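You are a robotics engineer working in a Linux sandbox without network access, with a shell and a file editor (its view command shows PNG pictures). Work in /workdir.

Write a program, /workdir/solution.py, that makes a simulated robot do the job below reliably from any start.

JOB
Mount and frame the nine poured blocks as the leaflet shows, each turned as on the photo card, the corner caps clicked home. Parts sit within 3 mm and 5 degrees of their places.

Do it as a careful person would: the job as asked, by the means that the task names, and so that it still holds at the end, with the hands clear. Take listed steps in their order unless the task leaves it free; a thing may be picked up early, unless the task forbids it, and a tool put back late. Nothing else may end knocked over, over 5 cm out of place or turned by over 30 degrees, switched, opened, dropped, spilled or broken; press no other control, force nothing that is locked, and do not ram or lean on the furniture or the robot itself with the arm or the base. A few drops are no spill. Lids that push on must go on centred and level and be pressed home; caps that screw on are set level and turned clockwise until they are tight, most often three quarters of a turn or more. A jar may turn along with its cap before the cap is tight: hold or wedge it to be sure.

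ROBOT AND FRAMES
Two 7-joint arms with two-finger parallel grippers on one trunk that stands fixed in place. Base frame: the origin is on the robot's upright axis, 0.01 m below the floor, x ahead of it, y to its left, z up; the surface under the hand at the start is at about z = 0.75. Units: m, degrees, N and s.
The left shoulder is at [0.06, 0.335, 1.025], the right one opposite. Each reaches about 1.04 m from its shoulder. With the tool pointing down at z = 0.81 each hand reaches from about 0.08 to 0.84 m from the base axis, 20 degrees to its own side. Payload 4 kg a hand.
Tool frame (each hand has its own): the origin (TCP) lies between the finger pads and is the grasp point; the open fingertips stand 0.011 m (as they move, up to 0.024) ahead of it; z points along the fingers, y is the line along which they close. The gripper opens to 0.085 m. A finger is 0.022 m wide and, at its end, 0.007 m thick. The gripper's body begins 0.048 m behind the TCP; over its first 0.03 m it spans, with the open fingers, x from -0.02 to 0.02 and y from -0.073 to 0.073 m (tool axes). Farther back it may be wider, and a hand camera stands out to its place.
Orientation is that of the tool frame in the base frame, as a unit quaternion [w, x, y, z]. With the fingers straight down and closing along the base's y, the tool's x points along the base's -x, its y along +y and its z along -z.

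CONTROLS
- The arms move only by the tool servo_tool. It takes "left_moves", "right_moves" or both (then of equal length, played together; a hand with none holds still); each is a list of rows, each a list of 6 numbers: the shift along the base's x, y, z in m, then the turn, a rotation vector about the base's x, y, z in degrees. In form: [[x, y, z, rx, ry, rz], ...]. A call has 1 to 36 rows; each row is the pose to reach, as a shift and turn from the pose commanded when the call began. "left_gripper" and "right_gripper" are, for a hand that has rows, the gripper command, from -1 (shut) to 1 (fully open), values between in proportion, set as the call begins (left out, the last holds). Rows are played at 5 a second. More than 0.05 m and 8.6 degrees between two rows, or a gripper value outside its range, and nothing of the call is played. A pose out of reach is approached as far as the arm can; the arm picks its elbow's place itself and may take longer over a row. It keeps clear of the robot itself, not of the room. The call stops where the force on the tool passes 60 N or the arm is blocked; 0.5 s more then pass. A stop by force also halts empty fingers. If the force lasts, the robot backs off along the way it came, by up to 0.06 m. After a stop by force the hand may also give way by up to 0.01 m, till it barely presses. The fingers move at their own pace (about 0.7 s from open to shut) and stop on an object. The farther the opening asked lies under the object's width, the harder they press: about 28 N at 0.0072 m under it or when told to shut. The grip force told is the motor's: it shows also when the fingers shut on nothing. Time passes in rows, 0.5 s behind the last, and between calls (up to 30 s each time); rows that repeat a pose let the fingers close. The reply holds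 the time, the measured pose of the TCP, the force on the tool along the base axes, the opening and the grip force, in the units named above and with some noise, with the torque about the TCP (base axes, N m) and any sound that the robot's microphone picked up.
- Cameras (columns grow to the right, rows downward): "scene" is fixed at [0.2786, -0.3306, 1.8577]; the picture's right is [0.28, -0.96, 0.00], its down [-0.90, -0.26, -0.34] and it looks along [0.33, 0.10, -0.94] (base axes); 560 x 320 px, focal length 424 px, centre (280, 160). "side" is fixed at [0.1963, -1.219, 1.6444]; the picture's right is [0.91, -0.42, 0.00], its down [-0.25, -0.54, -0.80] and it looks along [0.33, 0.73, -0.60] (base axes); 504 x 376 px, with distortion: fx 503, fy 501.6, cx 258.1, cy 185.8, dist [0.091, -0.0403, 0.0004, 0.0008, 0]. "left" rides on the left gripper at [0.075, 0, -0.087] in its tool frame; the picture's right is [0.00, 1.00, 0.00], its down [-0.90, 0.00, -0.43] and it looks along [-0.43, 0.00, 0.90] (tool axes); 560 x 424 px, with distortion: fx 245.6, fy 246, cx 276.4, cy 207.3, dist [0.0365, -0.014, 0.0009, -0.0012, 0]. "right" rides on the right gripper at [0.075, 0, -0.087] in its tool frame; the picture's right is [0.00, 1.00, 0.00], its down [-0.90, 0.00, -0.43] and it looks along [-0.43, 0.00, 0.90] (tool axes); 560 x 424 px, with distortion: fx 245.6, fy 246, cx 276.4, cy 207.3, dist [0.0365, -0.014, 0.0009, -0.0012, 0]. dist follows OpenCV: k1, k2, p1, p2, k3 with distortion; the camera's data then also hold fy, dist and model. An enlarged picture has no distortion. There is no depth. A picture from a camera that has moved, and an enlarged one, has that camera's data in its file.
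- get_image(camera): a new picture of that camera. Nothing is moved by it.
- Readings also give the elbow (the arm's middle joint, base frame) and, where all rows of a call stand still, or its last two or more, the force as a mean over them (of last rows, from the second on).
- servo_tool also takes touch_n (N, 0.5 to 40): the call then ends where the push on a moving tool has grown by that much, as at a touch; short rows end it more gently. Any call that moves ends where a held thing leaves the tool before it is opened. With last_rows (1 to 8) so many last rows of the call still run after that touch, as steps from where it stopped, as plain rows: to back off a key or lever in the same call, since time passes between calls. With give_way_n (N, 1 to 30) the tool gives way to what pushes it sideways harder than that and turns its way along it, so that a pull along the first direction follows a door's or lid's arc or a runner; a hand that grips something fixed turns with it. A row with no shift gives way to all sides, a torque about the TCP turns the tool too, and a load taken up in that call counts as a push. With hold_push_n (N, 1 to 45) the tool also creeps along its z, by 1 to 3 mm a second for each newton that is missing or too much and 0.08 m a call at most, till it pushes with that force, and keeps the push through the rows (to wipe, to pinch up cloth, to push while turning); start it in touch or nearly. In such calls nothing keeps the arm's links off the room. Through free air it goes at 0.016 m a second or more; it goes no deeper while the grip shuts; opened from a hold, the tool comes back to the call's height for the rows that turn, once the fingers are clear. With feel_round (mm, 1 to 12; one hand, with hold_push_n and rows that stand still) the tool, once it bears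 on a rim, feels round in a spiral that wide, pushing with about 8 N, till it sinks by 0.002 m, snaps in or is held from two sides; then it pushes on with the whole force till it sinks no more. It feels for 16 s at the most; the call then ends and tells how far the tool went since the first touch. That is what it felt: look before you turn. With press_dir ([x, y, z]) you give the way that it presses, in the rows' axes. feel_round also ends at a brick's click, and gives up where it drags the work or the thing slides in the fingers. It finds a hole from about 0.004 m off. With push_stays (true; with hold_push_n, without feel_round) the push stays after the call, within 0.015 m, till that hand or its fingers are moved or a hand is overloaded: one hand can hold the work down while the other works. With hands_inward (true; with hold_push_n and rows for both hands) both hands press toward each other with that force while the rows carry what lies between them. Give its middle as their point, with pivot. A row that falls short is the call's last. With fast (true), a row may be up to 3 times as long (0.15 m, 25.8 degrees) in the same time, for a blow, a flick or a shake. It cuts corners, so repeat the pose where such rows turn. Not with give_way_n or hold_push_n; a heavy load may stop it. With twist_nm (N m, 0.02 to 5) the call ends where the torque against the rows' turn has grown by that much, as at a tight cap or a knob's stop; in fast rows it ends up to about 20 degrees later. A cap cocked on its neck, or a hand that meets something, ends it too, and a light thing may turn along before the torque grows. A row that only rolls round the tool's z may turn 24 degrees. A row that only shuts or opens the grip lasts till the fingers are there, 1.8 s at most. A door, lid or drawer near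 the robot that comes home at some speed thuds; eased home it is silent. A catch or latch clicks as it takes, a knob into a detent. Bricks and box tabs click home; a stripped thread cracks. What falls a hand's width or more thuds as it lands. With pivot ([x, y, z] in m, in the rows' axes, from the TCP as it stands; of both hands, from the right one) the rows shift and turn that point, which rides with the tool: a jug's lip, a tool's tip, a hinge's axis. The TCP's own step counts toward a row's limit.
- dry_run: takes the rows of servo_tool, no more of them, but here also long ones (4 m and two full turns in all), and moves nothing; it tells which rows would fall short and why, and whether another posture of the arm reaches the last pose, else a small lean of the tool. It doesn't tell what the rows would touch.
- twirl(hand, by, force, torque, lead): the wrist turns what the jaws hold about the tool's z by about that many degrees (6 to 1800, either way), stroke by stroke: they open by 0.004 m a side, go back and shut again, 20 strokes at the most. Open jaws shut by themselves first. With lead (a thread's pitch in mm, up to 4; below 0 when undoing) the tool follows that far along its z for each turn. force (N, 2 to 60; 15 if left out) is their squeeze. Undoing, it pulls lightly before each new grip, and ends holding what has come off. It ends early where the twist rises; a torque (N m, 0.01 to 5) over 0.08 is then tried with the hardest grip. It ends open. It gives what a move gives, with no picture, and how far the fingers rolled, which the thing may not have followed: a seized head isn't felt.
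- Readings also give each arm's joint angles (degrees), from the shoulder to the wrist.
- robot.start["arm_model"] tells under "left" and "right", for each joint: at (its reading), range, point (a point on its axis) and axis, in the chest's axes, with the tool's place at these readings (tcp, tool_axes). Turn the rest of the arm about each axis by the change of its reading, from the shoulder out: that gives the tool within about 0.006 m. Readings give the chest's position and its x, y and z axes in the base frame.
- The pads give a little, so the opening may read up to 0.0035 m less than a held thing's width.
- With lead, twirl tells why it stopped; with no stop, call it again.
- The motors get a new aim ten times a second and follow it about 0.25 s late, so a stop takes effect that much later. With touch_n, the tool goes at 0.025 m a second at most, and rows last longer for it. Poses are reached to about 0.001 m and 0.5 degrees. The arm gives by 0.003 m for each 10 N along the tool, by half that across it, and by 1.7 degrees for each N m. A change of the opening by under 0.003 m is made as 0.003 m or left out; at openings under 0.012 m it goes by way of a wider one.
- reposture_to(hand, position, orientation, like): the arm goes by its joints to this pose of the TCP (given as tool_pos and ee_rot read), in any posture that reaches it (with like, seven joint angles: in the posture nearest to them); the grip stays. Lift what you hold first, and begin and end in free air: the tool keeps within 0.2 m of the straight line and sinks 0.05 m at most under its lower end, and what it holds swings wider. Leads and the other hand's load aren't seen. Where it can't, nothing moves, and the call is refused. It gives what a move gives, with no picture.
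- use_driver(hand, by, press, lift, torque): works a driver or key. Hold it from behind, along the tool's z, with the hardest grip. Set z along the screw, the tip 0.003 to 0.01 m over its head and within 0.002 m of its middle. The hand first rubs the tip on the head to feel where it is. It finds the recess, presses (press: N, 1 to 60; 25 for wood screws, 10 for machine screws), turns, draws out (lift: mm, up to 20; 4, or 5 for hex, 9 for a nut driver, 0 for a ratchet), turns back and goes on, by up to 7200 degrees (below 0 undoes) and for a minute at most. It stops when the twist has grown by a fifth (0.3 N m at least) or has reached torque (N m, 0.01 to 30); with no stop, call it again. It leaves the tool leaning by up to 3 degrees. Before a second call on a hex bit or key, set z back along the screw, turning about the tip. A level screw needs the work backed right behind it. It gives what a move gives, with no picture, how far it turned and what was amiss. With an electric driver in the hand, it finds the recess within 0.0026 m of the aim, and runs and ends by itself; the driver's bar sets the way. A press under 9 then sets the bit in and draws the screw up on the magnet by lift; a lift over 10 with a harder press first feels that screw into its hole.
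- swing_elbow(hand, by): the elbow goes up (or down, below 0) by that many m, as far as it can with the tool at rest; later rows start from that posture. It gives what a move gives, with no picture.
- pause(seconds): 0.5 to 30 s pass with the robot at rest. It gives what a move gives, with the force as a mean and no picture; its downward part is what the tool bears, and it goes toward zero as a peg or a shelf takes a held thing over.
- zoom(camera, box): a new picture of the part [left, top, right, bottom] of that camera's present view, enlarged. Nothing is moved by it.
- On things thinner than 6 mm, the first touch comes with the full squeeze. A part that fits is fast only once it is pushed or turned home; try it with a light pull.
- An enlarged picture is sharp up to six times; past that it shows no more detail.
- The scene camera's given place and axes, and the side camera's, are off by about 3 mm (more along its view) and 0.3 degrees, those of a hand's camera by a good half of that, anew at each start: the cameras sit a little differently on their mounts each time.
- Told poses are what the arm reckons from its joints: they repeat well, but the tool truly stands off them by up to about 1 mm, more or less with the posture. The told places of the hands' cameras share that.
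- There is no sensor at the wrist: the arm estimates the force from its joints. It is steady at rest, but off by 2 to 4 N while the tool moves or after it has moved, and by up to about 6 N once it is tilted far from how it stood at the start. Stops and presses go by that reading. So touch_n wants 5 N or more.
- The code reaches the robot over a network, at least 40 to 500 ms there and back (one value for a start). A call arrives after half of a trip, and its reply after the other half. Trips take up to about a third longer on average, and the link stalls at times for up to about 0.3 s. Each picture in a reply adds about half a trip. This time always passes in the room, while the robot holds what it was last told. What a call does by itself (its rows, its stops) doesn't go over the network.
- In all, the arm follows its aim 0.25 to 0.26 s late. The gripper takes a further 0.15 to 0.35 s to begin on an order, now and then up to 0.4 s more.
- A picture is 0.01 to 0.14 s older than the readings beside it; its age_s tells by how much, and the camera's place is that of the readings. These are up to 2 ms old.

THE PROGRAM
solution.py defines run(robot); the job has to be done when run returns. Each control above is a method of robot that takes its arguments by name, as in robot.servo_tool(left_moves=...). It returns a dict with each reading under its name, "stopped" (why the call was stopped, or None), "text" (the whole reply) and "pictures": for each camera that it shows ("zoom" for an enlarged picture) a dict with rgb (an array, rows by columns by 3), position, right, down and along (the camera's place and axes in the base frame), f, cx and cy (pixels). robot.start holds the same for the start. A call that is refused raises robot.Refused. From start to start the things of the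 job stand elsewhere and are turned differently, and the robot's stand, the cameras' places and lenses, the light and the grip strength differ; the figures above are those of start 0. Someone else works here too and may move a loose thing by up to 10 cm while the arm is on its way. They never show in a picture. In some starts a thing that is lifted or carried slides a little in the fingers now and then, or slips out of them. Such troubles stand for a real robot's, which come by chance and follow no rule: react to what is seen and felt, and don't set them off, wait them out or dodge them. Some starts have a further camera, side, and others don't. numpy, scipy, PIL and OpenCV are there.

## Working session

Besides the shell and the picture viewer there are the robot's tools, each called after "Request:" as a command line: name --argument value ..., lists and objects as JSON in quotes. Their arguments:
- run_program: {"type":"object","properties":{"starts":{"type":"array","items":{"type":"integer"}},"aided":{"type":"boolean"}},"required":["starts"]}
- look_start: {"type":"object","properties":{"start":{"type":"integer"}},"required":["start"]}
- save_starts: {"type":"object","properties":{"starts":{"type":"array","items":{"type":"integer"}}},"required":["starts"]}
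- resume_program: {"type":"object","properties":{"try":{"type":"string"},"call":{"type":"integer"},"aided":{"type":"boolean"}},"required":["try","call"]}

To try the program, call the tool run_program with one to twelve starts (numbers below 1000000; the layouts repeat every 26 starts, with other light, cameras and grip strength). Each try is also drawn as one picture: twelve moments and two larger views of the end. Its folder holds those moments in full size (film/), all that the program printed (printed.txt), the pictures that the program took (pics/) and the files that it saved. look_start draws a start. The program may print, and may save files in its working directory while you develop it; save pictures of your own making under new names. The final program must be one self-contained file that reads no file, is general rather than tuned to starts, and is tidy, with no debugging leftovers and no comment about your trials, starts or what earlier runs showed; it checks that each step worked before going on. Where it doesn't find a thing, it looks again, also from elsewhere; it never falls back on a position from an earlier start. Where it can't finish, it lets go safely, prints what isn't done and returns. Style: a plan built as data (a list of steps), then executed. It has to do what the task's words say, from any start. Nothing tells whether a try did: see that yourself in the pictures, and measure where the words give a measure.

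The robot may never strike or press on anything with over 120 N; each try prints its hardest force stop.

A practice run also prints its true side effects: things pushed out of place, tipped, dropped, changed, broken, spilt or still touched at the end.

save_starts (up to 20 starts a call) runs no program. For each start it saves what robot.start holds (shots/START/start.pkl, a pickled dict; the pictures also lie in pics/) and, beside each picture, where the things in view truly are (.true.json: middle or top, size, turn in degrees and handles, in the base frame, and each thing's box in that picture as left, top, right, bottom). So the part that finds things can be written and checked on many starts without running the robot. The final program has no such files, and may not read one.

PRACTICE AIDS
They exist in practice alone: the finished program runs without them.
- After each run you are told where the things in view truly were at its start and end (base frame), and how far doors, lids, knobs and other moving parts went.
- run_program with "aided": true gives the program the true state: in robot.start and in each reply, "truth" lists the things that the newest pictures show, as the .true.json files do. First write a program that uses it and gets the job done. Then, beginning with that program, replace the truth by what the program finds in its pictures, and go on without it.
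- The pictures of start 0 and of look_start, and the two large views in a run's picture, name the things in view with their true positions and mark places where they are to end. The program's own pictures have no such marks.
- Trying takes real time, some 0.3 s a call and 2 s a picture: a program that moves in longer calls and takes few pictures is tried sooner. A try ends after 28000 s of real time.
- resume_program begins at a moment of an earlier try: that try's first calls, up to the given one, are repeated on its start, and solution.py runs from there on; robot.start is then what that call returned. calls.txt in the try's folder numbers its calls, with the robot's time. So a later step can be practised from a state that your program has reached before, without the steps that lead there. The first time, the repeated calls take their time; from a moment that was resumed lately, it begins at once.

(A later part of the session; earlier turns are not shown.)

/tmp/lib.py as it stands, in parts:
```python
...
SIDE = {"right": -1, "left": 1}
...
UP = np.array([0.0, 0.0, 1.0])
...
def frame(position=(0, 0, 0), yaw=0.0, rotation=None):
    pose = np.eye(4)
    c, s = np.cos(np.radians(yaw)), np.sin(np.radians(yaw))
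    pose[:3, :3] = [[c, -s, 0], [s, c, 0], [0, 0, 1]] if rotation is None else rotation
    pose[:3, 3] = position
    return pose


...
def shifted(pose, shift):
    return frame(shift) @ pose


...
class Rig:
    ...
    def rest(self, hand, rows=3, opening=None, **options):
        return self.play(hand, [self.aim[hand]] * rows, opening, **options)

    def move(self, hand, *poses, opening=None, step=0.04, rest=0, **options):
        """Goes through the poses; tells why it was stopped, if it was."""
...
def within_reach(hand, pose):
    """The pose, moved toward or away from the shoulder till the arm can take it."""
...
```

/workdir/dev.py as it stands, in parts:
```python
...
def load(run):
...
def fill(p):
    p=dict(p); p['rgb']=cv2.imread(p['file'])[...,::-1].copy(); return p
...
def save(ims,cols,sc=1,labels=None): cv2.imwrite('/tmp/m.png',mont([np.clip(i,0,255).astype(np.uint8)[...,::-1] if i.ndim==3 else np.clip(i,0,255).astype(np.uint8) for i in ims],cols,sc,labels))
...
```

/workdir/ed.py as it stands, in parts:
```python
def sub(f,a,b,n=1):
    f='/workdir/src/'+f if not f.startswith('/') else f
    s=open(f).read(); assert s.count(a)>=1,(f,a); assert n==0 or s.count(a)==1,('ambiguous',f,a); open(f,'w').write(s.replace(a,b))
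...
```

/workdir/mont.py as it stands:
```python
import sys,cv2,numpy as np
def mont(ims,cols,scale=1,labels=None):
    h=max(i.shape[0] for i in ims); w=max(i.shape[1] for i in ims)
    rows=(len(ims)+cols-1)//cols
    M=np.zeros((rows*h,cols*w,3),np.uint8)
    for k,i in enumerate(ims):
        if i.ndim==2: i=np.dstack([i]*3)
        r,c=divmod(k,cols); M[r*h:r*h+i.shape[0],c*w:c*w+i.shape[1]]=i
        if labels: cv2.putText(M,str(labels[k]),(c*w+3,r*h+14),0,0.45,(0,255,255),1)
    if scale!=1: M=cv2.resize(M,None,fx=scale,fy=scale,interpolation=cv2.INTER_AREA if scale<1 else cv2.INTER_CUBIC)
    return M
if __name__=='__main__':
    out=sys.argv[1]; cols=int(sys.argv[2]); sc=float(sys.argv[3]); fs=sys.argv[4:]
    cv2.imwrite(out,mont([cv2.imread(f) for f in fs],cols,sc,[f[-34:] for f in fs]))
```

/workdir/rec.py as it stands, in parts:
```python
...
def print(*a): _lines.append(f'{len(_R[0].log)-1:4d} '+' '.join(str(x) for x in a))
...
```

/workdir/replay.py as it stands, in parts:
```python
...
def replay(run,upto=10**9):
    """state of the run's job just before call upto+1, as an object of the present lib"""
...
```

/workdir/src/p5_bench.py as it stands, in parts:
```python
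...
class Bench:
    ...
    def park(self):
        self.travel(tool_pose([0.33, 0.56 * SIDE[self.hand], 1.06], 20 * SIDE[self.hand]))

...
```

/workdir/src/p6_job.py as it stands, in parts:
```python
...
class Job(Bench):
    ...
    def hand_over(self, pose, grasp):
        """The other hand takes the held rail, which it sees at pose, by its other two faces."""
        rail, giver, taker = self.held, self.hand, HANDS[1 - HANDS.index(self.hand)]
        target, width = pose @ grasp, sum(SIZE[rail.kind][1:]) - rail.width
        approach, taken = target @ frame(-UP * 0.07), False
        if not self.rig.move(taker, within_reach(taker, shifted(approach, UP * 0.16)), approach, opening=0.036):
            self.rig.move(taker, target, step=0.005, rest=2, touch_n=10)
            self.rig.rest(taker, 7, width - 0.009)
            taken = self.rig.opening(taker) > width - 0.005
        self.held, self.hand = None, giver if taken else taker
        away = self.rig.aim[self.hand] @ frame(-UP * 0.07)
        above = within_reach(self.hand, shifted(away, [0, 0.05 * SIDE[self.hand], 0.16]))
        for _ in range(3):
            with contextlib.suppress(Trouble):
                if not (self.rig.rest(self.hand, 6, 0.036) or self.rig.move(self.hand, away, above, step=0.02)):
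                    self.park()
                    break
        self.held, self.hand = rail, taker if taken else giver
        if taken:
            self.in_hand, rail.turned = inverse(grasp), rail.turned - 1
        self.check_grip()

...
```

```bash
cd /workdir && sed -n 301,570p src/p6_job.py
```

```text
        if rail:
            stopped = self.rig.lower(self.hand, 0.009, 7)
            self.check_grip()
            return self.measure_held() < 0.004 and not stopped
        return True

    def height_over(self, goal):
        return (self.tool() @ self.in_hand - goal)[2, 3]

    def sink(self, goal, sway=0.0):
        """Lowers the held part till it bears on something, circling by sway to get it past an edge."""
        start, depth = self.rig.aim[self.hand], max(self.height_over(goal), 0) + 0.005
        if sway:
            circles = [shifted(start, sway * frame(yaw=45 * row)[:3, 0] - UP * min(0.0004 * row, depth - 0.002))
                       for row in range(20)]
            self.rig.play(self.hand, circles + [at_height(start, circles[-1][2, 3])], touch_n=20)
            self.rig.rest(self.hand)
        else:
            self.rig.lower(self.hand, depth, 7)
        self.check_grip()
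        print("   down", sway, round(self.height_over(goal) * 1000, 1), self.rig.force(self.hand))  #D
        return self.height_over(goal) < SEATED[self.held.kind]

    def insert(self, seat):
        """Puts the held part into its seat; tells whether it went in."""
        kind, hand = self.held.kind, self.hand
        self.hover(seat)
        goal = self.board @ seat
        target = goal @ inverse(self.in_hand)
        room = self.terrain().clearance(target, hand_points(SIZE[kind][1] + 0.003), self.table)
        if not reachable(hand, target, -0.006) or room < -0.001:
            raise Trouble("it sits badly in the fingers")
        self.rig.move(hand, shifted(target, UP * (HOVER[kind] - seat[2, 3])), step=0.012)
        self.check_grip()
        if self.engage(goal):
            if kind == "short rail":    # outward against its pins, clear of the long rails' shoulders
                self.rig.move(hand, shifted(self.rig.aim[hand], 0.0017 * unit(self.board[:3, :2] @ seat[:2, 3])), rest=2)
            if self.sink(goal) or self.sink(goal, 0.0016):
                return True
            self.measure_held()
            if self.sink(goal):
                return True
        self.rig.glide(hand, shifted(target, UP * (ENTRY[kind] + 0.012)), step=0.004)
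        self.check_grip()
        return False

    def sits(self, part, seat):
        """Whether a look shows the part in its seat."""
        if part.kind == "short rail":
            self.set_board(self.fit_board([self.rig.view(self.hand)], self.board, STILL, (0.003, 0.0015)).pose)
        goal = self.board @ seat
        fit = self.measure(part, goal, STILL, [0.003, 0.003, 0.003, 3, 3, 2])
        error = part.corners(pose=fit.pose) - part.corners(pose=goal)
        print("   sits", round(fit.share, 2), fit.count, (to_twist(inverse(goal) @ fit.pose) * 1000).round(1))  #D
        part.pose = fit.pose
        return fit.good(0.4) and abs(error[:, :2]).max() < 0.0025 and error[:, 2].max() < SEATED[part.kind] + 0.0015

    def reach_over_board(self, pose, opening):
        """Takes the hand to where it looks down on a pose in the board's frame."""
        self.set_board(at_height(self.board, self.level[self.hand]))
        self.travel(drawn_back(shifted(self.board @ pose, UP * 0.045)), opening)

    def easiest(self, poses, shift=(0, 0, 0)):
        """Takes the hand that is best placed for one of the tool poses and for its shift, and gives that pose."""
        moved = frame(shift) @ poses
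        cost = np.array([strain(hand, poses) + strain(hand, moved) + 0.4 * (hand != self.hand) for hand in HANDS])
        cost[:, self.fixtures.clearance(poses, hand_points(0.05), self.table) < -0.02] = np.inf
        if not np.isfinite(cost.min()):
            raise Trouble("it is out of reach")
        hand, number = np.unravel_index(cost.argmin(), cost.shape)
        self.use(HANDS[hand])
        return poses[number]

    def press_home(self, cap):
        """Presses a cap down with the shut fingertips, harder and harder, till it snaps."""
        pose = inverse(self.board) @ self.easiest(poking_poses(apply(cap.pose, UP * SIZE["cap"])))
        hand, snaps = self.hand, self.rig.snaps
        self.reach_over_board(pose, 0.0)
        fit = fit_part(self.close_views(cap, cap.pose), "cap", shifted(cap.pose, UP * 0.0015),
                       [0.003, 0.003, *FIXED[2:]], (0.004, 0.002, 0.001))
        print("   cap", round(fit.share, 2), ((fit.pose - cap.pose)[:2, 3] * 1000).round(1))  #D
        if not fit.good() and self.board_has_moved():
            raise Trouble("the board isn't where it was")
        pose = shifted(self.board @ pose, (fit.pose - cap.pose)[:3, 3] * [1, 1, 0] * fit.good())
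        self.travel(shifted(pose, UP * 0.02))
        self.rig.glide(hand, shifted(pose, UP * 0.008), step=0.005, touch_n=8)
        self.rig.lower(hand, 0.013, 7)
        print("   cap top", round((self.tool() - pose)[2, 3] * 1000, 1), tool_numbers(hand, pose)[3:].round())  #D
        if not -0.003 < (self.tool() - pose)[2, 3] < 0.006:
            cap.seat, cap.quality = None, 0.0
            raise Trouble("it isn't on its pin")
        way = -UP - 0.2 * unit((pose[:3, 3] - SHOULDER[hand]) * [1, 1, 0])      # as the arm gives, this pushes straight down
        for _ in range(16):
            stopped = self.rig.move(hand, shifted(self.rig.aim[hand], 0.003 * way), step=0.0011)
            print("      press", ((self.tool() - pose)[:3, 3] * 1000).round(1), self.rig.force(hand))  #D
            if stopped or self.rig.snaps > snaps or self.rig.force(hand)[2] > 46 or apart(self.tool(), pose) > 0.005:
                break
        self.rig.move(hand, self.tool(), shifted(self.tool(), UP * 0.04), step=0.008, rest=1)
        cap.fast = self.rig.snaps > snaps
        if not cap.fast:
            raise Trouble("it didn't click")

    # -- making room

    def clear_away(self, parts, reserved=(), near=None):
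        """Lays parts aside, outside the reserved boxes."""
        for part in parts:
            (cost,), (openings,) = self.grasp_costs(part, [part.pose])
            hand, grasp = np.unravel_index(cost.argmin(), cost.shape)
            if np.isfinite(cost.min()):
                self.pick(part, Transfer(HANDS[hand], GRASPS[part.kind][grasp], openings[grasp]))
                self.let_go(reserved, near)
            else:
                part.quality = 0.0

    def drag(self, part):
        """Slides a part that can't be grasped to where it can, with the shut fingertips on its top."""
        size, lying = SIZE[part.kind], frame([*part.pose[:2, 3], self.table], yaw_of(part.pose))
        solid = self.terrain(*self.loose())
        roomy, footprint, options = solid.widened(0.02), apply(lying, underside(size, -0.003, 0.01)), []
        for turn, length in itertools.product(range(0, 360, 15), np.arange(0.03, 0.26, 0.015)):
            shift = length * frame(yaw=turn)[:3, 0]
            swept = footprint + np.linspace(0, 1, 20)[2:, None, None] * shift
            effort = strains(part.kind, [shifted(lying, shift)], 0.015).min()
            if effort < 3 and not solid.under(swept).any() and not roomy.under(swept[-1]).any():
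                in_way = [other for other in self.loose() if other is not part
                          and (other.covers(swept[4:], 0.012) or other.covers(swept[-1], 0.03))]
                options.append((effort + 20 * length + len(in_way), turn, length, shift, in_way))
        if not options:
            raise Trouble("it can't be taken")
        *_, shift, in_way = min(options)
        print("   drag", shift, [other.kind for other in in_way])  #D
        self.clear_away(in_way, [(shifted(lying, shift * k + UP * size / 2), size / 2) for k in np.linspace(0, 1, 15)])
        pose = inverse(part.pose) @ self.easiest(poking_poses(apply(part.pose, UP * size)), shift)
        self.travel(shifted(part.pose @ pose, UP * 0.045), 0.0)
        self.confirm(part)
        self.rig.move(self.hand, shifted(part.pose @ pose, UP * 0.006), step=0.005, touch_n=8)
        self.rig.lower(self.hand, 0.013, 7)
        part.pose, part.quality = shifted(lying, shift), 0.0
        self.stroke(shift, 0.006)
        self.rig.lift(self.hand, 0.05)

    def stroke(self, shift, depth):
        """Moves the hand along the table while its aim lies that deep under what it bears on."""
        self.rig.move(self.hand, shifted(self.rig.aim[self.hand], -UP * depth), step=0.003, rest=2)
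        self.rig.move(self.hand, shifted(self.rig.aim[self.hand], shift), step=0.004, rest=3, touch_n=25)
        print("   dragged", self.rig.force(self.hand))  #D
        self.rig.move(self.hand, self.tool(), step=0.003, rest=2)

    def slide_board(self, shift):
        """Slides the board along the table, by a block in its pocket or by the empty pocket."""
        inward = apply(inverse(self.board), [0, 0, 0])[0] > 0
        empty = (1 if inward else 7) in self.empty_pockets()
        if empty:
            point = POCKETS[1 if inward else 7] + [0.017 if inward else -0.017, 0, 0.0004]
            grasps = np.array([self.board @ finger_pose(point, 180 * inward, lean, 0.02) for lean in range(0, 25, 5)])
            stroke = shift + unit(shift) * (POCKET / 2 - 0.016)
        else:
            grasps = np.concatenate([part.pose @ GRASPS["block"] for part in self.parts
                                     if part.seat is not None and part.tile in (1, 4, 7)])
            stroke = shift + unit(shift) * 0.001
        ahead = apply(shifted(self.board, shift), underside(BOARD + [0.05, 0, 0]))
        self.clear_away([part for part in self.loose() if part.covers(ahead, 0.002)],
                        [(shifted(self.board, shift + UP * BOARD / 2), BOARD / 2 + [0.025, 0, 0])])
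        grasp = inverse(self.board) @ self.easiest(grasps, stroke)
        hand, opening = self.hand, 0.02 if empty else SIZE["block"][1] + 0.007
        self.reach_over_board(grasp, opening)
        if not self.sight_board(grasp[:3, 3] * [1, 1, 0] + UP * BOARD[2]) and self.board_has_moved():
            raise Trouble("the board isn't where it was")
        self.travel(shifted(self.board @ grasp, UP * 0.025), opening)
        self.rig.move(hand, self.board @ grasp, step=0.002, rest=2, touch_n=7)
        if self.tool()[2, 3] - (self.board @ grasp)[2, 3] > 0.0015:
            raise Trouble("the fingers met something")
        if not empty:
            self.rig.rest(hand, 7, SIZE["block"][1] - 0.009)
        before = self.tool()
        self.stroke(stroke, 0.007 if empty else 0.003)
        self.set_board(shifted(self.board, (self.tool() - before)[:3, 3] * [1, 1, 0] - stroke + shift))
        self.rig.play(hand, [shifted(self.tool(), -unit(shift) * 0.001)] * 6, opening)
        self.rig.lift(hand, 0.06)
        if not self.sight_board(grasp[:3, 3] * [1, 1, 0] + UP * BOARD[2]):
            self.find_board()

    # -- the steps

    def get_ready(self, _step):
        for hand in HANDS:
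            self.rig.unfold(hand)
        self.hand = HANDS[1]
        self.use(HANDS[0])

    def look_round(self, _step):
        self.find_board()
        self.table = self.board[2, 3]
        self.level = dict.fromkeys(HANDS, self.table)
        self.find_card()
        self.survey()

    def tune_camera(self, step):
        try:
            self.calibrate_hand(step.hand)
        except Trouble:
            self.let_go()
            self.find_board()
            raise

    def measure_parts(self, _step):
        self.survey(0.02)

    def draw_board_in(self, _step):
        """Draws the board toward the robot just as far as is needed to reach all its seats."""
        def comfortable(board, spare):
            return all(strains(step.kind, [board @ seat for seat in seatings(step.kind, step.seat)], spare).min() < 3
                       for step in make_plan() if step.kind)

        for _ in range(4):
            if comfortable(self.board, 0.008):
                return
            inward = self.board[:3, 0] * -np.sign(self.board[0, 0])
            self.slide_board(next((inward * way for way in np.arange(0.01, 0.3, 0.005)
                                   if comfortable(shifted(self.board, inward * way), 0.018)), inward * 0.1))
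        raise Trouble("the board stays out of reach")

    def choose(self, step):
        """The part to take next for a step, and how; those that lie askew or close by the board go first."""
        for remedy in (self.seek, self.drag, self.drag, None):
            options = [(*self.route(part, step.seat), part) for part in self.find(step.kind, step.tile)]
            cost, transfer, part = min(options, key=lambda o: o[0] + 100 * o[2].flat + 50 * apart(o[2].pose, self.board))
            print("  route", round(cost, 1), transfer.hand, tool_numbers(transfer.hand, part.pose @ transfer.grasp).round(3), round(transfer.opening, 3), "stop" if transfer.seat is None else "seat")  #D
            if np.isfinite(cost):
                return part, transfer
            if remedy:
                remedy(part)
        raise Trouble("it can't be taken")

    def mount(self, step):
        """Brings a part to its seat, taking it anew on the way where one grasp can't do it."""
        for _ in range(8):
            if self.mounted(step.seat):
                return
            self.draw_board_in(step)
            overturned = [part for part in self.find(step.kind, step.tile) if part.turned]
            if overturned:
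                (self.turn_cap if step.kind == "cap" else self.roll_rail)(overturned[0])
                continue
            part, transfer = self.choose(step)
            self.pick(part, transfer)
            if transfer.seat is None:
                self.set_down(transfer.stop)
                continue
            snaps = self.rig.snaps
            if not any(self.insert(transfer.seat) for _ in range(3)):
                raise Trouble("it doesn't go in")
            self.release()
            if part.kind != "cap" and not self.sits(part, transfer.seat):
                part.flat = False
                raise Trouble("it doesn't sit right")
            part.seat, part.fast = transfer.seat, self.rig.snaps > snaps
            self.set_board(self.board)
        raise Trouble("no grasp brings it to its seat")

    def fit_cap(self, step):
        self.mount(step)
        if not self.mounted(step.seat).fast:
            self.press_home(self.mounted(step.seat))
```

```bash
cd /workdir && cat lg.sh; cat inject.py; ./lg.sh 024_start152 515 565 | cut -c1-220 | head -90
```

```text
#!/bin/bash
awk -v a=$2 -v b=$3 '$1>=a && $1<=b' runs/$1/log.txt | grep -v -E "  measure|  exact|${4:-XXXX}" | cut -c1-150 | head -${5:-90}

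_P={'block':0.35,'long rail':0.5,'short rail':0.5,'cap':0.45}; _rng=None; _due=[None]; _n={}
_pick=Job.pick
def _pick2(self,part,transfer):
    global _rng
    _rng=_rng or np.random.default_rng(int(self.rig.robot.start['left_tool_pos'][0]*1e4))
    _due[0]=None; _pick(self,part,transfer)
    if _rng.random()<_P[part.kind]: _due[0]=[self,int(_rng.integers(3,45)),part]
Job.pick=_pick2
_play=Rig.play
def _play2(self,hand,poses,opening=None,**o):
    d=_due[0]
    if d and d[0].held is d[2] and d[0].hand==hand:
        if d[1]>len(poses): d[1]=max(1,d[1]-len(poses)-3)
        else:
            _due[0]=None; _play(self,hand,poses[:d[1]],opening,**o); a=self.aim[hand]; w=d[2].width
            j=d[0]; h=j.terrain().clearance(a@j.in_hand,underside(SIZE[d[2].kind],.01),j.table)
            r=_rng.uniform(-1,1)*12*(h>.008 and (a@j.in_hand)[2,3]-j.table>.012)
            b=a@frame([0,0,.02])@from_twist([0,0,0,np.radians(r),0,0])@frame([0,0,-.02])
            if j.terrain().clearance(b,hand_points(.05),j.table)<.003 or not reachable(hand,b): b=a; r=0
            _play(self,hand,between(hand,[a,b],.02)); _play(self,hand,[b]*4,min(.085,w+.02))
            if abs(r)>30: _play(self,hand,[b@frame([0,0,-.06])]*2,fast=True); _play(self,hand,between(hand,[self.aim[hand],shifted(a,UP*.03)],.02))
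            else: _play(self,hand,between(hand,[b,shifted(a,UP*.03)],.02))
            _play(self,hand,[self.aim[hand]]*6,w-.009); print('  INJECT',d[2].kind,a[:3,3].round(3),round(r))
            return 'the held thing left the tool'
    return _play(self,hand,poses,opening,**o)
Rig.play=_play2
 515   INJECT long rail [ 0.66  -0.315  0.817] 5
 516 right rail: it slipped out of the fingers
 516 right rail 1182.1
 525    askew [(0.72, 2, [0.631, -0.344, 0.0], 2), (0.72, 2, [0.631, -0.344, 0.0], 2), (0.71, 2, [0.631, -0.344, 0.0], 2)]
 525    roll right 3 [0.5        0.03       0.79700534] 6 15
 528    confirm 2 0.93 100 [  0.1   0.1  -2.1 -16.1 -22.6  -0.7]
 531    grip 0.0181 24.9 [-0.5 -0.2 -0.7 -0.6  0.2 -0.9]
 536    held 0.96 85 [ 0.4  0.2  0.2 -0.4  2.7 -0.2]
 541    !! {'right hand out of reach, approached as far as the arm can': 'row 25 (row 25: the arm would meet the other arm; short by 0.004 m and 8.0 d
 544    !! {'right hand out of reach, approached as far as the arm can': 'row 5 (row 5: the arm would meet the other arm; short by 0.004 m and 8.0 deg
 547    !! {'right hand out of reach, approached as far as the arm can': 'row 5 (row 5: the arm would meet the other arm; short by 0.004 m and 8.0 deg
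 548    !! {'left hand out of reach, approached as far as the arm can': 'row 9 (row 9: the arm would meet the other arm; short by 0.005 m and 6.0 degr
 548 right rail: the arm was stopped on its way: left hand out of reach, approached as far as the arm can
 549    !! {'left hand out of reach, approached as far as the arm can': 'row 2 (row 2: the arm would meet the other arm; short by 0.003 m and 3.0 degr
 549 right rail: the arm was stopped on its way: left hand out of reach, approached as far as the arm can
 550    !! {'left hand out of reach, approached as far as the arm can': 'row 2 (row 2: the arm would meet the other arm; short by 0.003 m and 3.0 degr
 550 right rail: the arm was stopped on its way: left hand out of reach, approached as far as the arm can
 551    !! {'left hand out of reach, approached as far as the arm can': 'row 2 (row 2: the arm would meet the other arm; short by 0.003 m and 3.0 degr
 551 right rail: the arm was stopped on its way: left hand out of reach, approached as far as the arm can
 552    !! {'left hand out of reach, approached as far as the arm can': 'row 2 (row 2: the arm would meet the other arm; short by 0.003 m and 3.0 degr
 552 right rail: the arm was stopped on its way: left hand out of reach, approached as far as the arm can
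 553    !! {'left hand out of reach, approached as far as the arm can': 'row 2 (row 2: the arm would meet the other arm; short by 0.003 m and 3.0 degr
 553 right rail: the arm was stopped on its way: left hand out of reach, approached as far as the arm can
 554    !! {'left hand out of reach, approached as far as the arm can': 'row 2 (row 2: the arm would meet the other arm; short by 0.003 m and 3.0 degr
 554 right rail: the arm was stopped on its way: left hand out of reach, approached as far as the arm can
 555    !! {'left hand out of reach, approached as far as the arm can': 'row 2 (row 2: the arm would meet the other arm; short by 0.003 m and 3.0 degr
 555 right rail: the arm was stopped on its way: left hand out of reach, approached as far as the arm can
 556    !! {'left hand out of reach, approached as far as the arm can': 'row 2 (row 2: the arm would meet the other arm; short by 0.003 m and 3.0 degr
 556 right rail: the arm was stopped on its way: left hand out of reach, approached as far as the arm can
 557    !! {'left hand out of reach, approached as far as the arm can': 'row 2 (row 2: the arm would meet the other arm; short by 0.003 m and 3.0 degr
 557 right rail: the arm was stopped on its way: left hand out of reach, approached as far as the arm can
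 558    !! {'left hand out of reach, approached as far as the arm can': 'row 2 (row 2: the arm would meet the other arm; short by 0.003 m and 3.0 degr
 558 right rail: the arm was stopped on its way: left hand out of reach, approached as far as the arm can
 559    !! {'left hand out of reach, approached as far as the arm can': 'row 2 (row 2: the arm would meet the other arm; short by 0.003 m and 3.0 degr
 559 right rail: the arm was stopped on its way: left hand out of reach, approached as far as the arm can
 560    !! {'left hand out of reach, approached as far as the arm can': 'row 2 (row 2: the arm would meet the other arm; short by 0.003 m and 3.0 degr
 560 right rail: the arm was stopped on its way: left hand out of reach, approached as far as the arm can
 561    !! {'left hand out of reach, approached as far as the arm can': 'row 2 (row 2: the arm would meet the other arm; short by 0.003 m and 3.0 degr
 561 right rail: the arm was stopped on its way: left hand out of reach, approached as far as the arm can
 562    !! {'left hand out of reach, approached as far as the arm can': 'row 2 (row 2: the arm would meet the other arm; short by 0.003 m and 3.0 degr
 562 right rail: the arm was stopped on its way: left hand out of reach, approached as far as the arm can
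 563    !! {'left hand out of reach, approached as far as the arm can': 'row 2 (row 2: the arm would meet the other arm; short by 0.003 m and 3.0 degr
 563 while clearing the hands: the arm was stopped on its way: left hand out of reach, approached as far as the arm can
 564 Not done: right rail; top rail; bottom rail; top left cap; top right cap; bottom left cap; bottom right cap
```

```bash
cd /workdir && cat rec.py replay.py | head -120; python3 - <<'E'
import pickle,numpy as np
r=pickle.load(open('runs/024_start152/rec.pkl','rb'))
print(type(r),len(r))
E
```

```text
import pickle as _pk, builtins as _bi, traceback as _tb
np.set_printoptions(legacy='1.25',suppress=True,linewidth=200)
_lines=[]; _R=[None]
def print(*a): _lines.append(f'{len(_R[0].log)-1:4d} '+' '.join(str(x) for x in a))
class _Rec:
    def __init__(s, r): s._r=r; s.start=r.start; s.Refused=r.Refused; s.log=[('start',{},s._strip(r.start))]
    def _strip(s, o):
        o=dict(o); o['pictures']={k:{a:(b if a!='rgb' else None) for a,b in v.items()} for k,v in o.get('pictures',{}).items()}; return o
    def __getattr__(s, n):
        def f(**k):
            if len(s.log)>_LIMIT: raise KeyboardInterrupt
            try: o=getattr(s._r,n)(**k)
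            except s.Refused as e:
                s.log.append((n,k,str(e))); print('REFUSED',n,e); raise
            s.log.append((n,k,s._strip(o)))
            if n not in('zoom','get_image'):
                x={a:b for a,b in o.items() if not a.startswith(('left_','right_','chest','text','time','truth','pictures','stopped','right joints','left joints'))}
                if o['stopped'] and 'as much as was asked' not in o['stopped']: x['stopped']=o['stopped']
                if x: print('   !!',x)
            return o
        return f
_LIMIT=1500
_run=run
_ready=Job.get_ready
def _seed(self,step):
    T=self.rig.robot.start.get('truth') or []
    B=[t for t in T if 'board' in t['name']]
    if B and self.rig.robot.start['time_s']>1:
        b=frame(B[0]['centre'],B[0]['yaw']+90)@frame([-0.0115,0,-0.018])
        for st in make_plan():
            for t in T:
                if st.kind and st.kind.split()[-1] in t['name'] and np.linalg.norm(apply(b@st.seat,UP*SIZE[st.kind]/2)-t['centre'])<.005:
                    self.parts.append(Part(st.kind,b@st.seat,st.tile,1.0,seat=st.seat))
        for h in HANDS:
            if self.rig.pose(h)[2,3]<1: self.rig.lift(h,.15,.03)
    _ready(self,step)
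Job.get_ready=_seed
def run(robot):
    r=_R[0]=_Rec(robot)
    try: _run(r)
    except KeyboardInterrupt: print('GAVE UP: here')
    except BaseException: print('CRASH: '+_tb.format_exc()[-700:])
    finally:
        _pk.dump(r.log,open('rec.pkl','wb')); open('log.txt','w').write('\n'.join(_lines)+'\n')
        _bi.print('\n'.join(l for l in _lines if l[5]!=' ' and (':' in l or 'framed' in l))[-900:])
_find=Job.find; _miss=[0]
def _find2(self,kind,tile):
    try: return _find(self,kind,tile)
    except Trouble as e:
        _miss[0]+='to be seen' in str(e)
        if _miss[0]>=1: raise KeyboardInterrupt
        raise
Job.find=_find2
from dev import *
import types,builtins
class Done(BaseException): pass
class Fake:
    class Refused(Exception): pass
    def __init__(s,run,upto):
        s.log=load(run); s.k=0; s.upto=upto; s.start=s.full(s.log[0][2])
    def full(s,o): o=dict(o); o['pictures']={k:fill(p) for k,p in o['pictures'].items()}; return o
    def __getattr__(s,n):
        def f(**k):
            if s.k>=s.upto or s.k+1>=len(s.log): raise Done
            s.k+=1; m,a,o=s.log[s.k]; assert m==n,(s.k,m,n)
            if isinstance(o,str): raise s.Refused(o)
            return s.full(o)
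        return f
def replay(run,upto=10**9):
    """state of the run's job just before call upto+1, as an object of the present lib"""
    cache=f'/tmp/rp_{os.path.basename(run)}_{upto}.pkl'
    if not os.path.exists(cache):
        m=types.ModuleType('old'); sys.modules['old']=m; exec(compile(open(run+'/solution.py').read(),'old','exec'),m.__dict__)
        m.print=lambda *a:None
        jobs=[]; init=m.Job.__init__
        def keep(self,r): jobs.append(self); init(self,r)
        m.Job.__init__=keep
        try: m._run(Fake(run,upto))
        except (Done,KeyboardInterrupt): pass
        j=jobs[0]; j.rig.robot=None
        for o in [j,j.rig,j.fixtures]+j.parts+([j.held] if j.held else []): o.__class__=getattr(lib,type(o).__name__)
        pickle.dump(j,open(cache,'wb'))
    j=pickle.load(open(cache,'rb')); j.rig.robot=Fake(run,10**9); j.rig.robot.k=upto
    np.set_printoptions(precision=4,suppress=True,linewidth=200,legacy='1.25')
    return j
def plot(j,but=None):
    h=j.terrain(but).heights
    im=cv2.applyColorMap(np.uint8(np.clip(np.sqrt(h/0.3),0,1)*255),cv2.COLORMAP_TURBO)[::-1,::-1,::-1]
    return cv2.resize(im,None,fx=.5,fy=.5,interpolation=cv2.INTER_AREA)
<class 'list'> 565
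```

```bash
cd /workdir && ls runs/024_start152 runs/024_start152/film; sed -n 533,552p runs/024_start152/calls.txt | cut -c1-250
```

```text
runs/024_start152:
calls.txt
film
film.png
log.txt
pics
printed.txt
rec.pkl
solution.py

runs/024_start152/film:
00_0s.png
01_49s.png
02_91s.png
03_143s.png
04_215s.png
05_300s.png
06_431s.png
07_599s.png
08_831s.png
09_974s.png
10_1140s.png
11_1310s.png
533 1228.4 s servo_tool
534 1233.6 s servo_tool
535 1233.8 s zoom
536 1234.2 s zoom
537 1238.8 s servo_tool
538 1243.0 s servo_tool
539 1246.1 s servo_tool
540 1248.5 s servo_tool
541 1254.8 s servo_tool
542 1256.7 s servo_tool
543 1265.3 s servo_tool
544 1267.1 s servo_tool
545 1269.0 s servo_tool
546 1277.3 s servo_tool
547 1279.0 s servo_tool
548 1282.6 s servo_tool
549 1284.0 s servo_tool
550 1285.3 s servo_tool
551 1286.7 s servo_tool
552 1288.1 s servo_tool
```

```bash
cd /workdir && python3 - <<'E'
import pickle,numpy as np
r=pickle.load(open('runs/024_start152/rec.pkl','rb'))
for k in range(532,550):
    n,a,o=r[k]
    if n!='servo_tool': continue
    h='left' if 'left_moves' in a else 'right'
    print(k,h,len(a[h+'_moves']),o[h+'_tool_pos'],o[h+'_joint angles'],o[h+'_elbow'],[ (x,y) for x,y in o.items() if 'reach' in x])
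E
```

```text
532 right 4 [0.6509, -0.3461, 0.8099] [6.6, 45.1, 13.7, 87.3, -15.1, 38.0, 5.2] [0.3581, -0.3009, 1.3211] []
533 right 36 [0.6877, -0.0442, 0.812] [-4.5, 57.4, -38.3, 83.3, 29.1, 21.2, 91.5] [0.4109, -0.3641, 1.255] []
534 right 22 [0.4801, 0.0147, 0.8135] [-20.6, 76.0, -70.5, 96.3, 36.1, 36.0, 139.7] [0.4369, -0.482, 1.1328] []
537 left 18 [0.465, 0.0906, 0.8601] [21.7, 47.9, 29.7, 98.7, -64.1, 81.6, 47.3] [0.354, 0.22, 1.3051] []
538 left 17 [0.4459, 0.043, 0.8127] [25.6, 51.7, 25.8, 102.1, -70.2, 74.3, 50.1] [0.362, 0.1919, 1.2831] []
539 left 7 [0.446, 0.0428, 0.813] [25.7, 51.6, 25.8, 102.1, -70.1, 74.3, 50.3] [0.361, 0.1921, 1.284] []
540 right 6 [0.48, 0.015, 0.8132] [-20.6, 76.1, -70.5, 96.1, 36.1, 36.2, 139.7] [0.438, -0.4821, 1.132] []
541 right 36 [0.4921, -0.0559, 0.9316] [54.8, 43.0, -2.8, 83.1, -134.7, -78.2, 130.8] [0.2298, -0.099, 1.3332] [('right hand out of reach, approached as far as the arm can', 'row 25 (row 25: the arm would meet the other arm; short by 0.004 m and 8.0 degrees)')]
542 right 6 [0.4921, -0.0559, 0.9319] [54.8, 42.9, -2.8, 83.2, -134.7, -78.1, 130.8] [0.2291, -0.0989, 1.3329] []
543 right 36 [0.4922, -0.0504, 0.9178] [46.2, 34.1, -16.7, 108.2, -108.6, -58.9, 128.2] [0.2258, -0.1652, 1.3742] []
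544 right 30 [0.4919, -0.0546, 0.9312] [48.8, 43.9, -13.9, 83.3, -128.3, -82.3, 125.9] [0.2561, -0.1149, 1.3288] [('right hand out of reach, approached as far as the arm can', 'row 5 (row 5: the arm would meet the other arm; short by 0.004 m and 8.0 degrees)')]
545 right 6 [0.492, -0.0548, 0.9312] [48.8, 43.9, -13.9, 83.4, -128.2, -82.3, 125.9] [0.2561, -0.1149, 1.3288] []
546 right 36 [0.4919, -0.0513, 0.9183] [42.1, 35.1, -22.7, 107.9, -106.8, -62.3, 127.2] [0.242, -0.1731, 1.3699] []
547 right 30 [0.4918, -0.0561, 0.9312] [45.6, 44.6, -19.3, 83.2, -125.7, -84.7, 124.9] [0.2699, -0.1239, 1.3261] [('right hand out of reach, approached as far as the arm can', 'row 5 (row 5: the arm would meet the other arm; short by 0.004 m and 8.0 degrees)')]
548 left 22 [0.4467, 0.0302, 0.8034] [25.8, 44.1, 10.2, 101.2, -51.0, 51.1, 17.9] [0.327, 0.2071, 1.326] [('left hand out of reach, approached as far as the arm can', 'row 9 (row 9: the arm would meet the other arm; short by 0.005 m and 6.0 degrees)')]
549 left 16 [0.4467, 0.0302, 0.8033] [25.8, 44.1, 10.2, 101.2, -51.0, 51.1, 17.9] [0.327, 0.2071, 1.326] [('left hand out of reach, approached as far as the arm can', 'row 2 (row 2: the arm would meet the other arm; short by 0.003 m and 3.0 degrees)')]
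```

View /workdir/runs/024_start152/film/11_1310s.png

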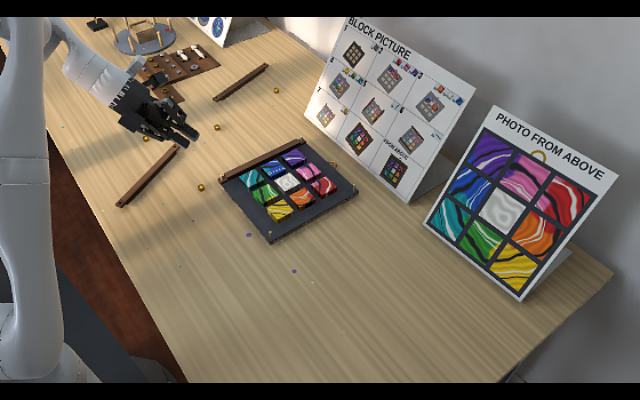

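```bash
cd /workdir && python3 - <<'E'
import pickle,numpy as np
r=pickle.load(open('runs/024_start152/rec.pkl','rb'))
print(np.round(r[541][1]['right_moves'],3)[[0,3,4,5,10,20,35]])
E
./lg.sh 024_start138 385 460 | head -30; echo; ./lg.sh 024_start146 170 302 | head -40; cat dev.py | head -80
```

```text
[[ 3.00000e-03 -1.20000e-02  1.20000e-02 -0.00000e+00  0.00000e+00
   0.00000e+00]
 [ 1.20000e-02 -4.90000e-02  4.90000e-02 -0.00000e+00 -0.00000e+00
   0.00000e+00]
 [ 1.20000e-02 -5.00000e-02  5.20000e-02 -0.00000e+00  0.00000e+00
  -7.82600e+00]
 [ 1.20000e-02 -5.10000e-02  5.60000e-02 -0.00000e+00  0.00000e+00
  -1.56520e+01]
 [ 1.20000e-02 -5.60000e-02  7.30000e-02 -0.00000e+00  0.00000e+00
  -5.47830e+01]
 [ 1.20000e-02 -6.70000e-02  1.08000e-01 -0.00000e+00  0.00000e+00
  -1.33043e+02]
 [ 1.20000e-02 -8.40000e-02  1.60000e-01 -0.00000e+00 -0.00000e+00
   1.09565e+02]]
 386    grip 0.0179 18.4 [-0.5  0.1  0.3  1.4  0.8  1. ]
 392   INJECT long rail [ 0.662 -0.065  0.809] -5
 393 right rail: it slipped out of the fingers
 393 right rail 833.4
 402    askew [(0.73, 0, [0.64, -0.071, 0.027], 37)]
 402   route inf right [  0.674  -0.055   0.78  -13.676 -15.963 -38.717] 0.0 seat
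 410    askew []
 435    askew []
 460    askew []
 460 GAVE UP: here

 171    grip 0.0449 32.6 [-0.6  0.2  0.3  4.6  4.2  0.5]
 177   INJECT block [ 0.683 -0.001  0.808] -3
 178 middle left block: it slipped out of the fingers
 178 middle left block 488.5
 187    askew []
 204   route 1.3 left [   0.68    -0.03     0.777 -101.466   15.445   -0.354] 0.055 seat
 207    confirm 0 0.38 54 [  -3.2   -5.1   -0.2    0.2   -0.2 -101.6]
 207 middle left block: it isn't where it was
 207 middle left block 586.3
 215    askew []
 236   route 1.8 left [   0.682   -0.031    0.777 -105.855   15.464   -0.312] 0.05 seat
 239    confirm 0 0.29 41 [ -3.3  -0.2   0.    0.1  -0.1 -43.5]
 239 middle left block: it isn't where it was
 239 middle left block 696.5
 247    askew []
 277    askew []
 302    askew []
 302 GAVE UP: here
import pickle,glob,json,cv2,numpy as np,os,sys,re
from mont import mont
np.set_printoptions(precision=3,suppress=True,linewidth=200)
def source(): return ''.join(open(f).read() for f in sorted(glob.glob('/workdir/src/p*.py')))
open('/tmp/lib.py','w').write(source()); sys.path.insert(0,'/tmp'); sys.dont_write_bytecode=True
import lib
from lib import *
def load(run):
    log=pickle.load(open(run+'/rec.pkl','rb'))
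    files=sorted((f for f in glob.glob(run+'/pics/*.png') if not os.path.basename(f).startswith('000_')),key=lambda f:int(os.path.basename(f).split('_')[0]))
    k=0
    for n,a,o in log:
        if isinstance(o,str): continue
        for c,p in o['pictures'].items():
            if n=='start': p['file']=f'{run}/pics/000_{c}.png'
            else: p['file']=files[k] if k<len(files) else None; k+=1
    return log
def fill(p):
    p=dict(p); p['rgb']=cv2.imread(p['file'])[...,::-1].copy(); return p
def views(run):
    out=[];st=None
    for i,(n,a,o) in enumerate(load(run)):
        if isinstance(o,str): continue
        if 'left_tool_pos' in o: st=o
        if n in('zoom','get_image') and a['camera'] in HANDS:
            h=a['camera']; w,x,y,z=st[h+'_ee_rot']
            v=View(fill(list(o['pictures'].values())[0]),frame(st[h+'_tool_pos'],rotation=Rotation.from_quat([x,y,z,w]).as_matrix()),st[h+'_width'],np.eye(4))
            v.hand=h; v.truth=o.get('truth'); v.call=i; out.append(v)
    return out
def save(ims,cols,sc=1,labels=None): cv2.imwrite('/tmp/m.png',mont([np.clip(i,0,255).astype(np.uint8)[...,::-1] if i.ndim==3 else np.clip(i,0,255).astype(np.uint8) for i in ims],cols,sc,labels))
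NAMES=['purple','pink','red','blue','white','orange','teal','green','yellow']
def true_parts(truth):
    out=[]
    for t in truth or []:
        n=t['name']; k='block' if 'block' in n else n.split()[0]+' rail' if 'rail' in n else 'cap' if 'cap' in n else None
        if k: out.append(Part(k,frame(np.array(t['centre'])-UP*SIZE[k][2]/2,t['yaw']+(90 if k=='block' else 0)),NAMES.index(n.split()[0]) if k=='block' else None,t['tilt']))
    return out
def draw(v,pose,rows,col=(0,255,0),sc=1,im=None):
    im=cv2.resize(v.rgb,None,fx=sc,fy=sc,interpolation=cv2.INTER_CUBIC) if im is None else im
    P=apply(pose,rows[:,:3])
    for p in (v.project(P[v.shows(P)])+.5)*sc-.5: cv2.circle(im,tuple(int(round(x*16)) for x in p),16,col,-1,cv2.LINE_AA,4)
    return im
def overlay(v,pose,outline,contrast=any_change,blockers=(),sc=2,reach=.001):
    im=cv2.resize(v.rgb,None,fx=sc,fy=sc,interpolation=cv2.INTER_CUBIC)
    r=seek_edges(v,pose,Shape(outline,contrast,blockers),reach)
    if r is None: return im
    _,pts,pix,nor,w,s=r; P=v.project(apply(pose,pts)); e=((P-pix)*nor).sum(1)
    for p,ee,ww,ss in zip((P+.5)*sc-.5,e,w,s):
        col=(0,0,255) if ww<=.15 else (0,255,0) if abs(ee)<2.5*max(.45,.00012*ss) else (255,0,0)
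        cv2.circle(im,tuple(int(round(x*16)) for x in p),20,col,-1,cv2.LINE_AA,4)
    return im
def survey_sets():
    for f in sorted(glob.glob('/tmp/sv_*.pkl')):
        run,j,V=pickle.load(open(f,'rb'))
        for v in V: v.colours=v.rgb.astype(np.float32)
        j.phantoms=[]
        yield run,j,V
```

```bash
cd /workdir && cat show.py; sed -n 393,412p runs/024_start138/calls.txt | tr '\n' ';'; python3 show.py runs/024_start138 395 397 400 402; cp /tmp/m.png /tmp/m1.png;  sed -n 178,208p runs/024_start146/calls.txt | tr '\n' ';'
```

```text
from dev import *
import sys
run=sys.argv[1]; calls=[int(c) for c in sys.argv[2:]]
log=load(run); ims=[];lab=[]
for c in calls:
    for k,p in log[c][2]['pictures'].items(): ims.append(cv2.resize(fill(p)['rgb'],(560,424),interpolation=cv2.INTER_AREA)); lab.append(str(c))
save(ims,min(3,len(ims)),1 if len(ims)<5 else 0.8,lab)
393 833.4 s servo_tool;394 834.7 s servo_tool;395 838.1 s servo_tool;396 838.2 s get_image;397 842.5 s servo_tool;398 842.5 s get_image;399 846.7 s servo_tool;400 846.8 s get_image;401 852.4 s servo_tool;402 852.5 s get_image;403 865.8 s servo_tool;404 865.9 s get_image;405 869.9 s servo_tool;406 869.9 s get_image;407 874.0 s servo_tool;408 874.2 s get_image;409 879.6 s servo_tool;410 879.7 s get_image;411 893.0 s servo_tool;412 893.0 s get_image;178 488.5 s servo_tool;179 490.0 s servo_tool;180 493.6 s servo_tool;181 493.8 s get_image;182 497.9 s servo_tool;183 498.1 s get_image;184 502.3 s servo_tool;185 502.6 s get_image;186 506.9 s servo_tool;187 507.2 s get_image;188 519.0 s servo_tool;189 519.3 s get_image;190 526.5 s servo_tool;191 527.0 s get_image;192 533.4 s servo_tool;193 533.7 s get_image;194 540.4 s servo_tool;195 540.8 s get_image;196 547.5 s servo_tool;197 552.2 s servo_tool;198 552.5 s get_image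;199 559.3 s servo_tool;200 559.6 s get_image;201 565.5 s servo_tool;202 565.9 s get_image;203 572.6 s servo_tool;204 572.9 s get_image;205 579.3 s servo_tool;206 586.3 s servo_tool;207 586.6 s zoom;208 592.2 s servo_tool;
```

```bash
cd /workdir && python3 - <<'E'
from dev import *
ims=[]
for run,calls in (('runs/024_start138',[396,398,400,402]),('runs/024_start146',[181,183,187,207])):
    log=load(run)
    for c in calls:
        for k,p in log[c][2]['pictures'].items(): ims.append(cv2.resize(fill(p)['rgb'],(560,424),interpolation=cv2.INTER_AREA))
save(ims[:4],2,1); os.system('cp /tmp/m.png /tmp/m1.png'); save(ims[4:],2,1)
E
```

```text
(no output)
```

View /tmp/m1.png

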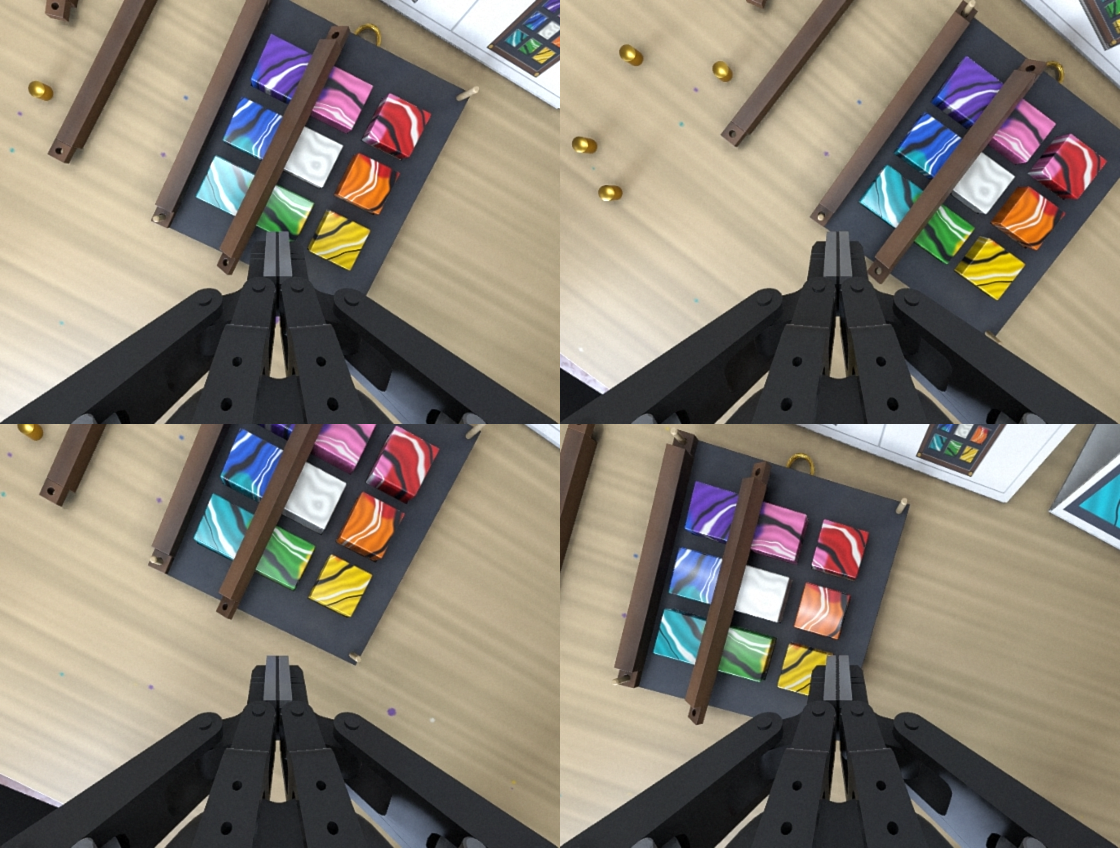

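View /tmp/m.png

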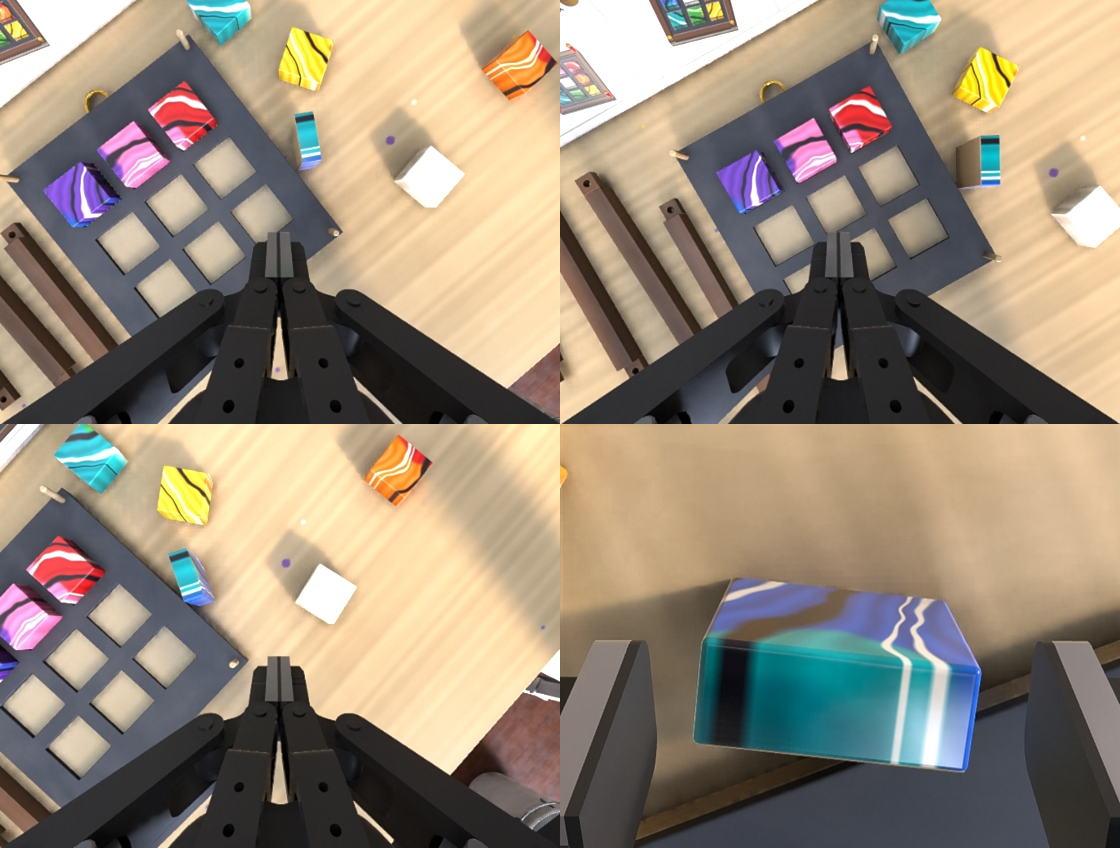

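```bash
cd /workdir && cat ed.py && cp -r src /tmp/src_024 && python3 - <<'E'
from ed import *
sub('p6_job.py','''        away = self.rig.aim[self.hand] @ frame(-UP * 0.07)
        above = within_reach(self.hand, shifted(away, [0, 0.05 * SIDE[self.hand], 0.16]))
        for _ in range(3):
            with contextlib.suppress(Trouble):
                if not (self.rig.rest(self.hand, 6, 0.036) or self.rig.move(self.hand, away, above, step=0.02)):
                    self.park()
                    break
''','''        away = self.rig.aim[self.hand] @ frame(-UP * 0.07)
        for _ in range(3):
            if not (self.rig.rest(self.hand, 6, 0.036) or self.rig.move(self.hand, away, step=0.02)):
                break
        self.rig.move(self.hand, within_reach(self.hand, shifted(away, UP * 0.16)), step=0.02)
        for _ in range(3):
            with contextlib.suppress(Trouble):
                self.park()
                break
''')
E
(python3 -c "
from replay import *
j=replay('runs/024_start138',402)" &  python3 -c "
from replay import *
j=replay('runs/024_start146',186)"; wait); ls /tmp/rp_024*
```

```text
def sub(f,a,b,n=1):
    f='/workdir/src/'+f if not f.startswith('/') else f
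    s=open(f).read(); assert s.count(a)>=1,(f,a); assert n==0 or s.count(a)==1,('ambiguous',f,a); open(f,'w').write(s.replace(a,b))
def swap(f,start,end,new):
    f='/workdir/src/'+f
    s=open(f).read(); assert s.count(start)==1,(f,start,s.count(start)); i=s.index(start); j=s.index(end,i+1) if end else len(s); open(f,'w').write(s[:i]+new+s[j:])
/tmp/rp_024_start138_402.pkl
/tmp/rp_024_start146_186.pkl
```

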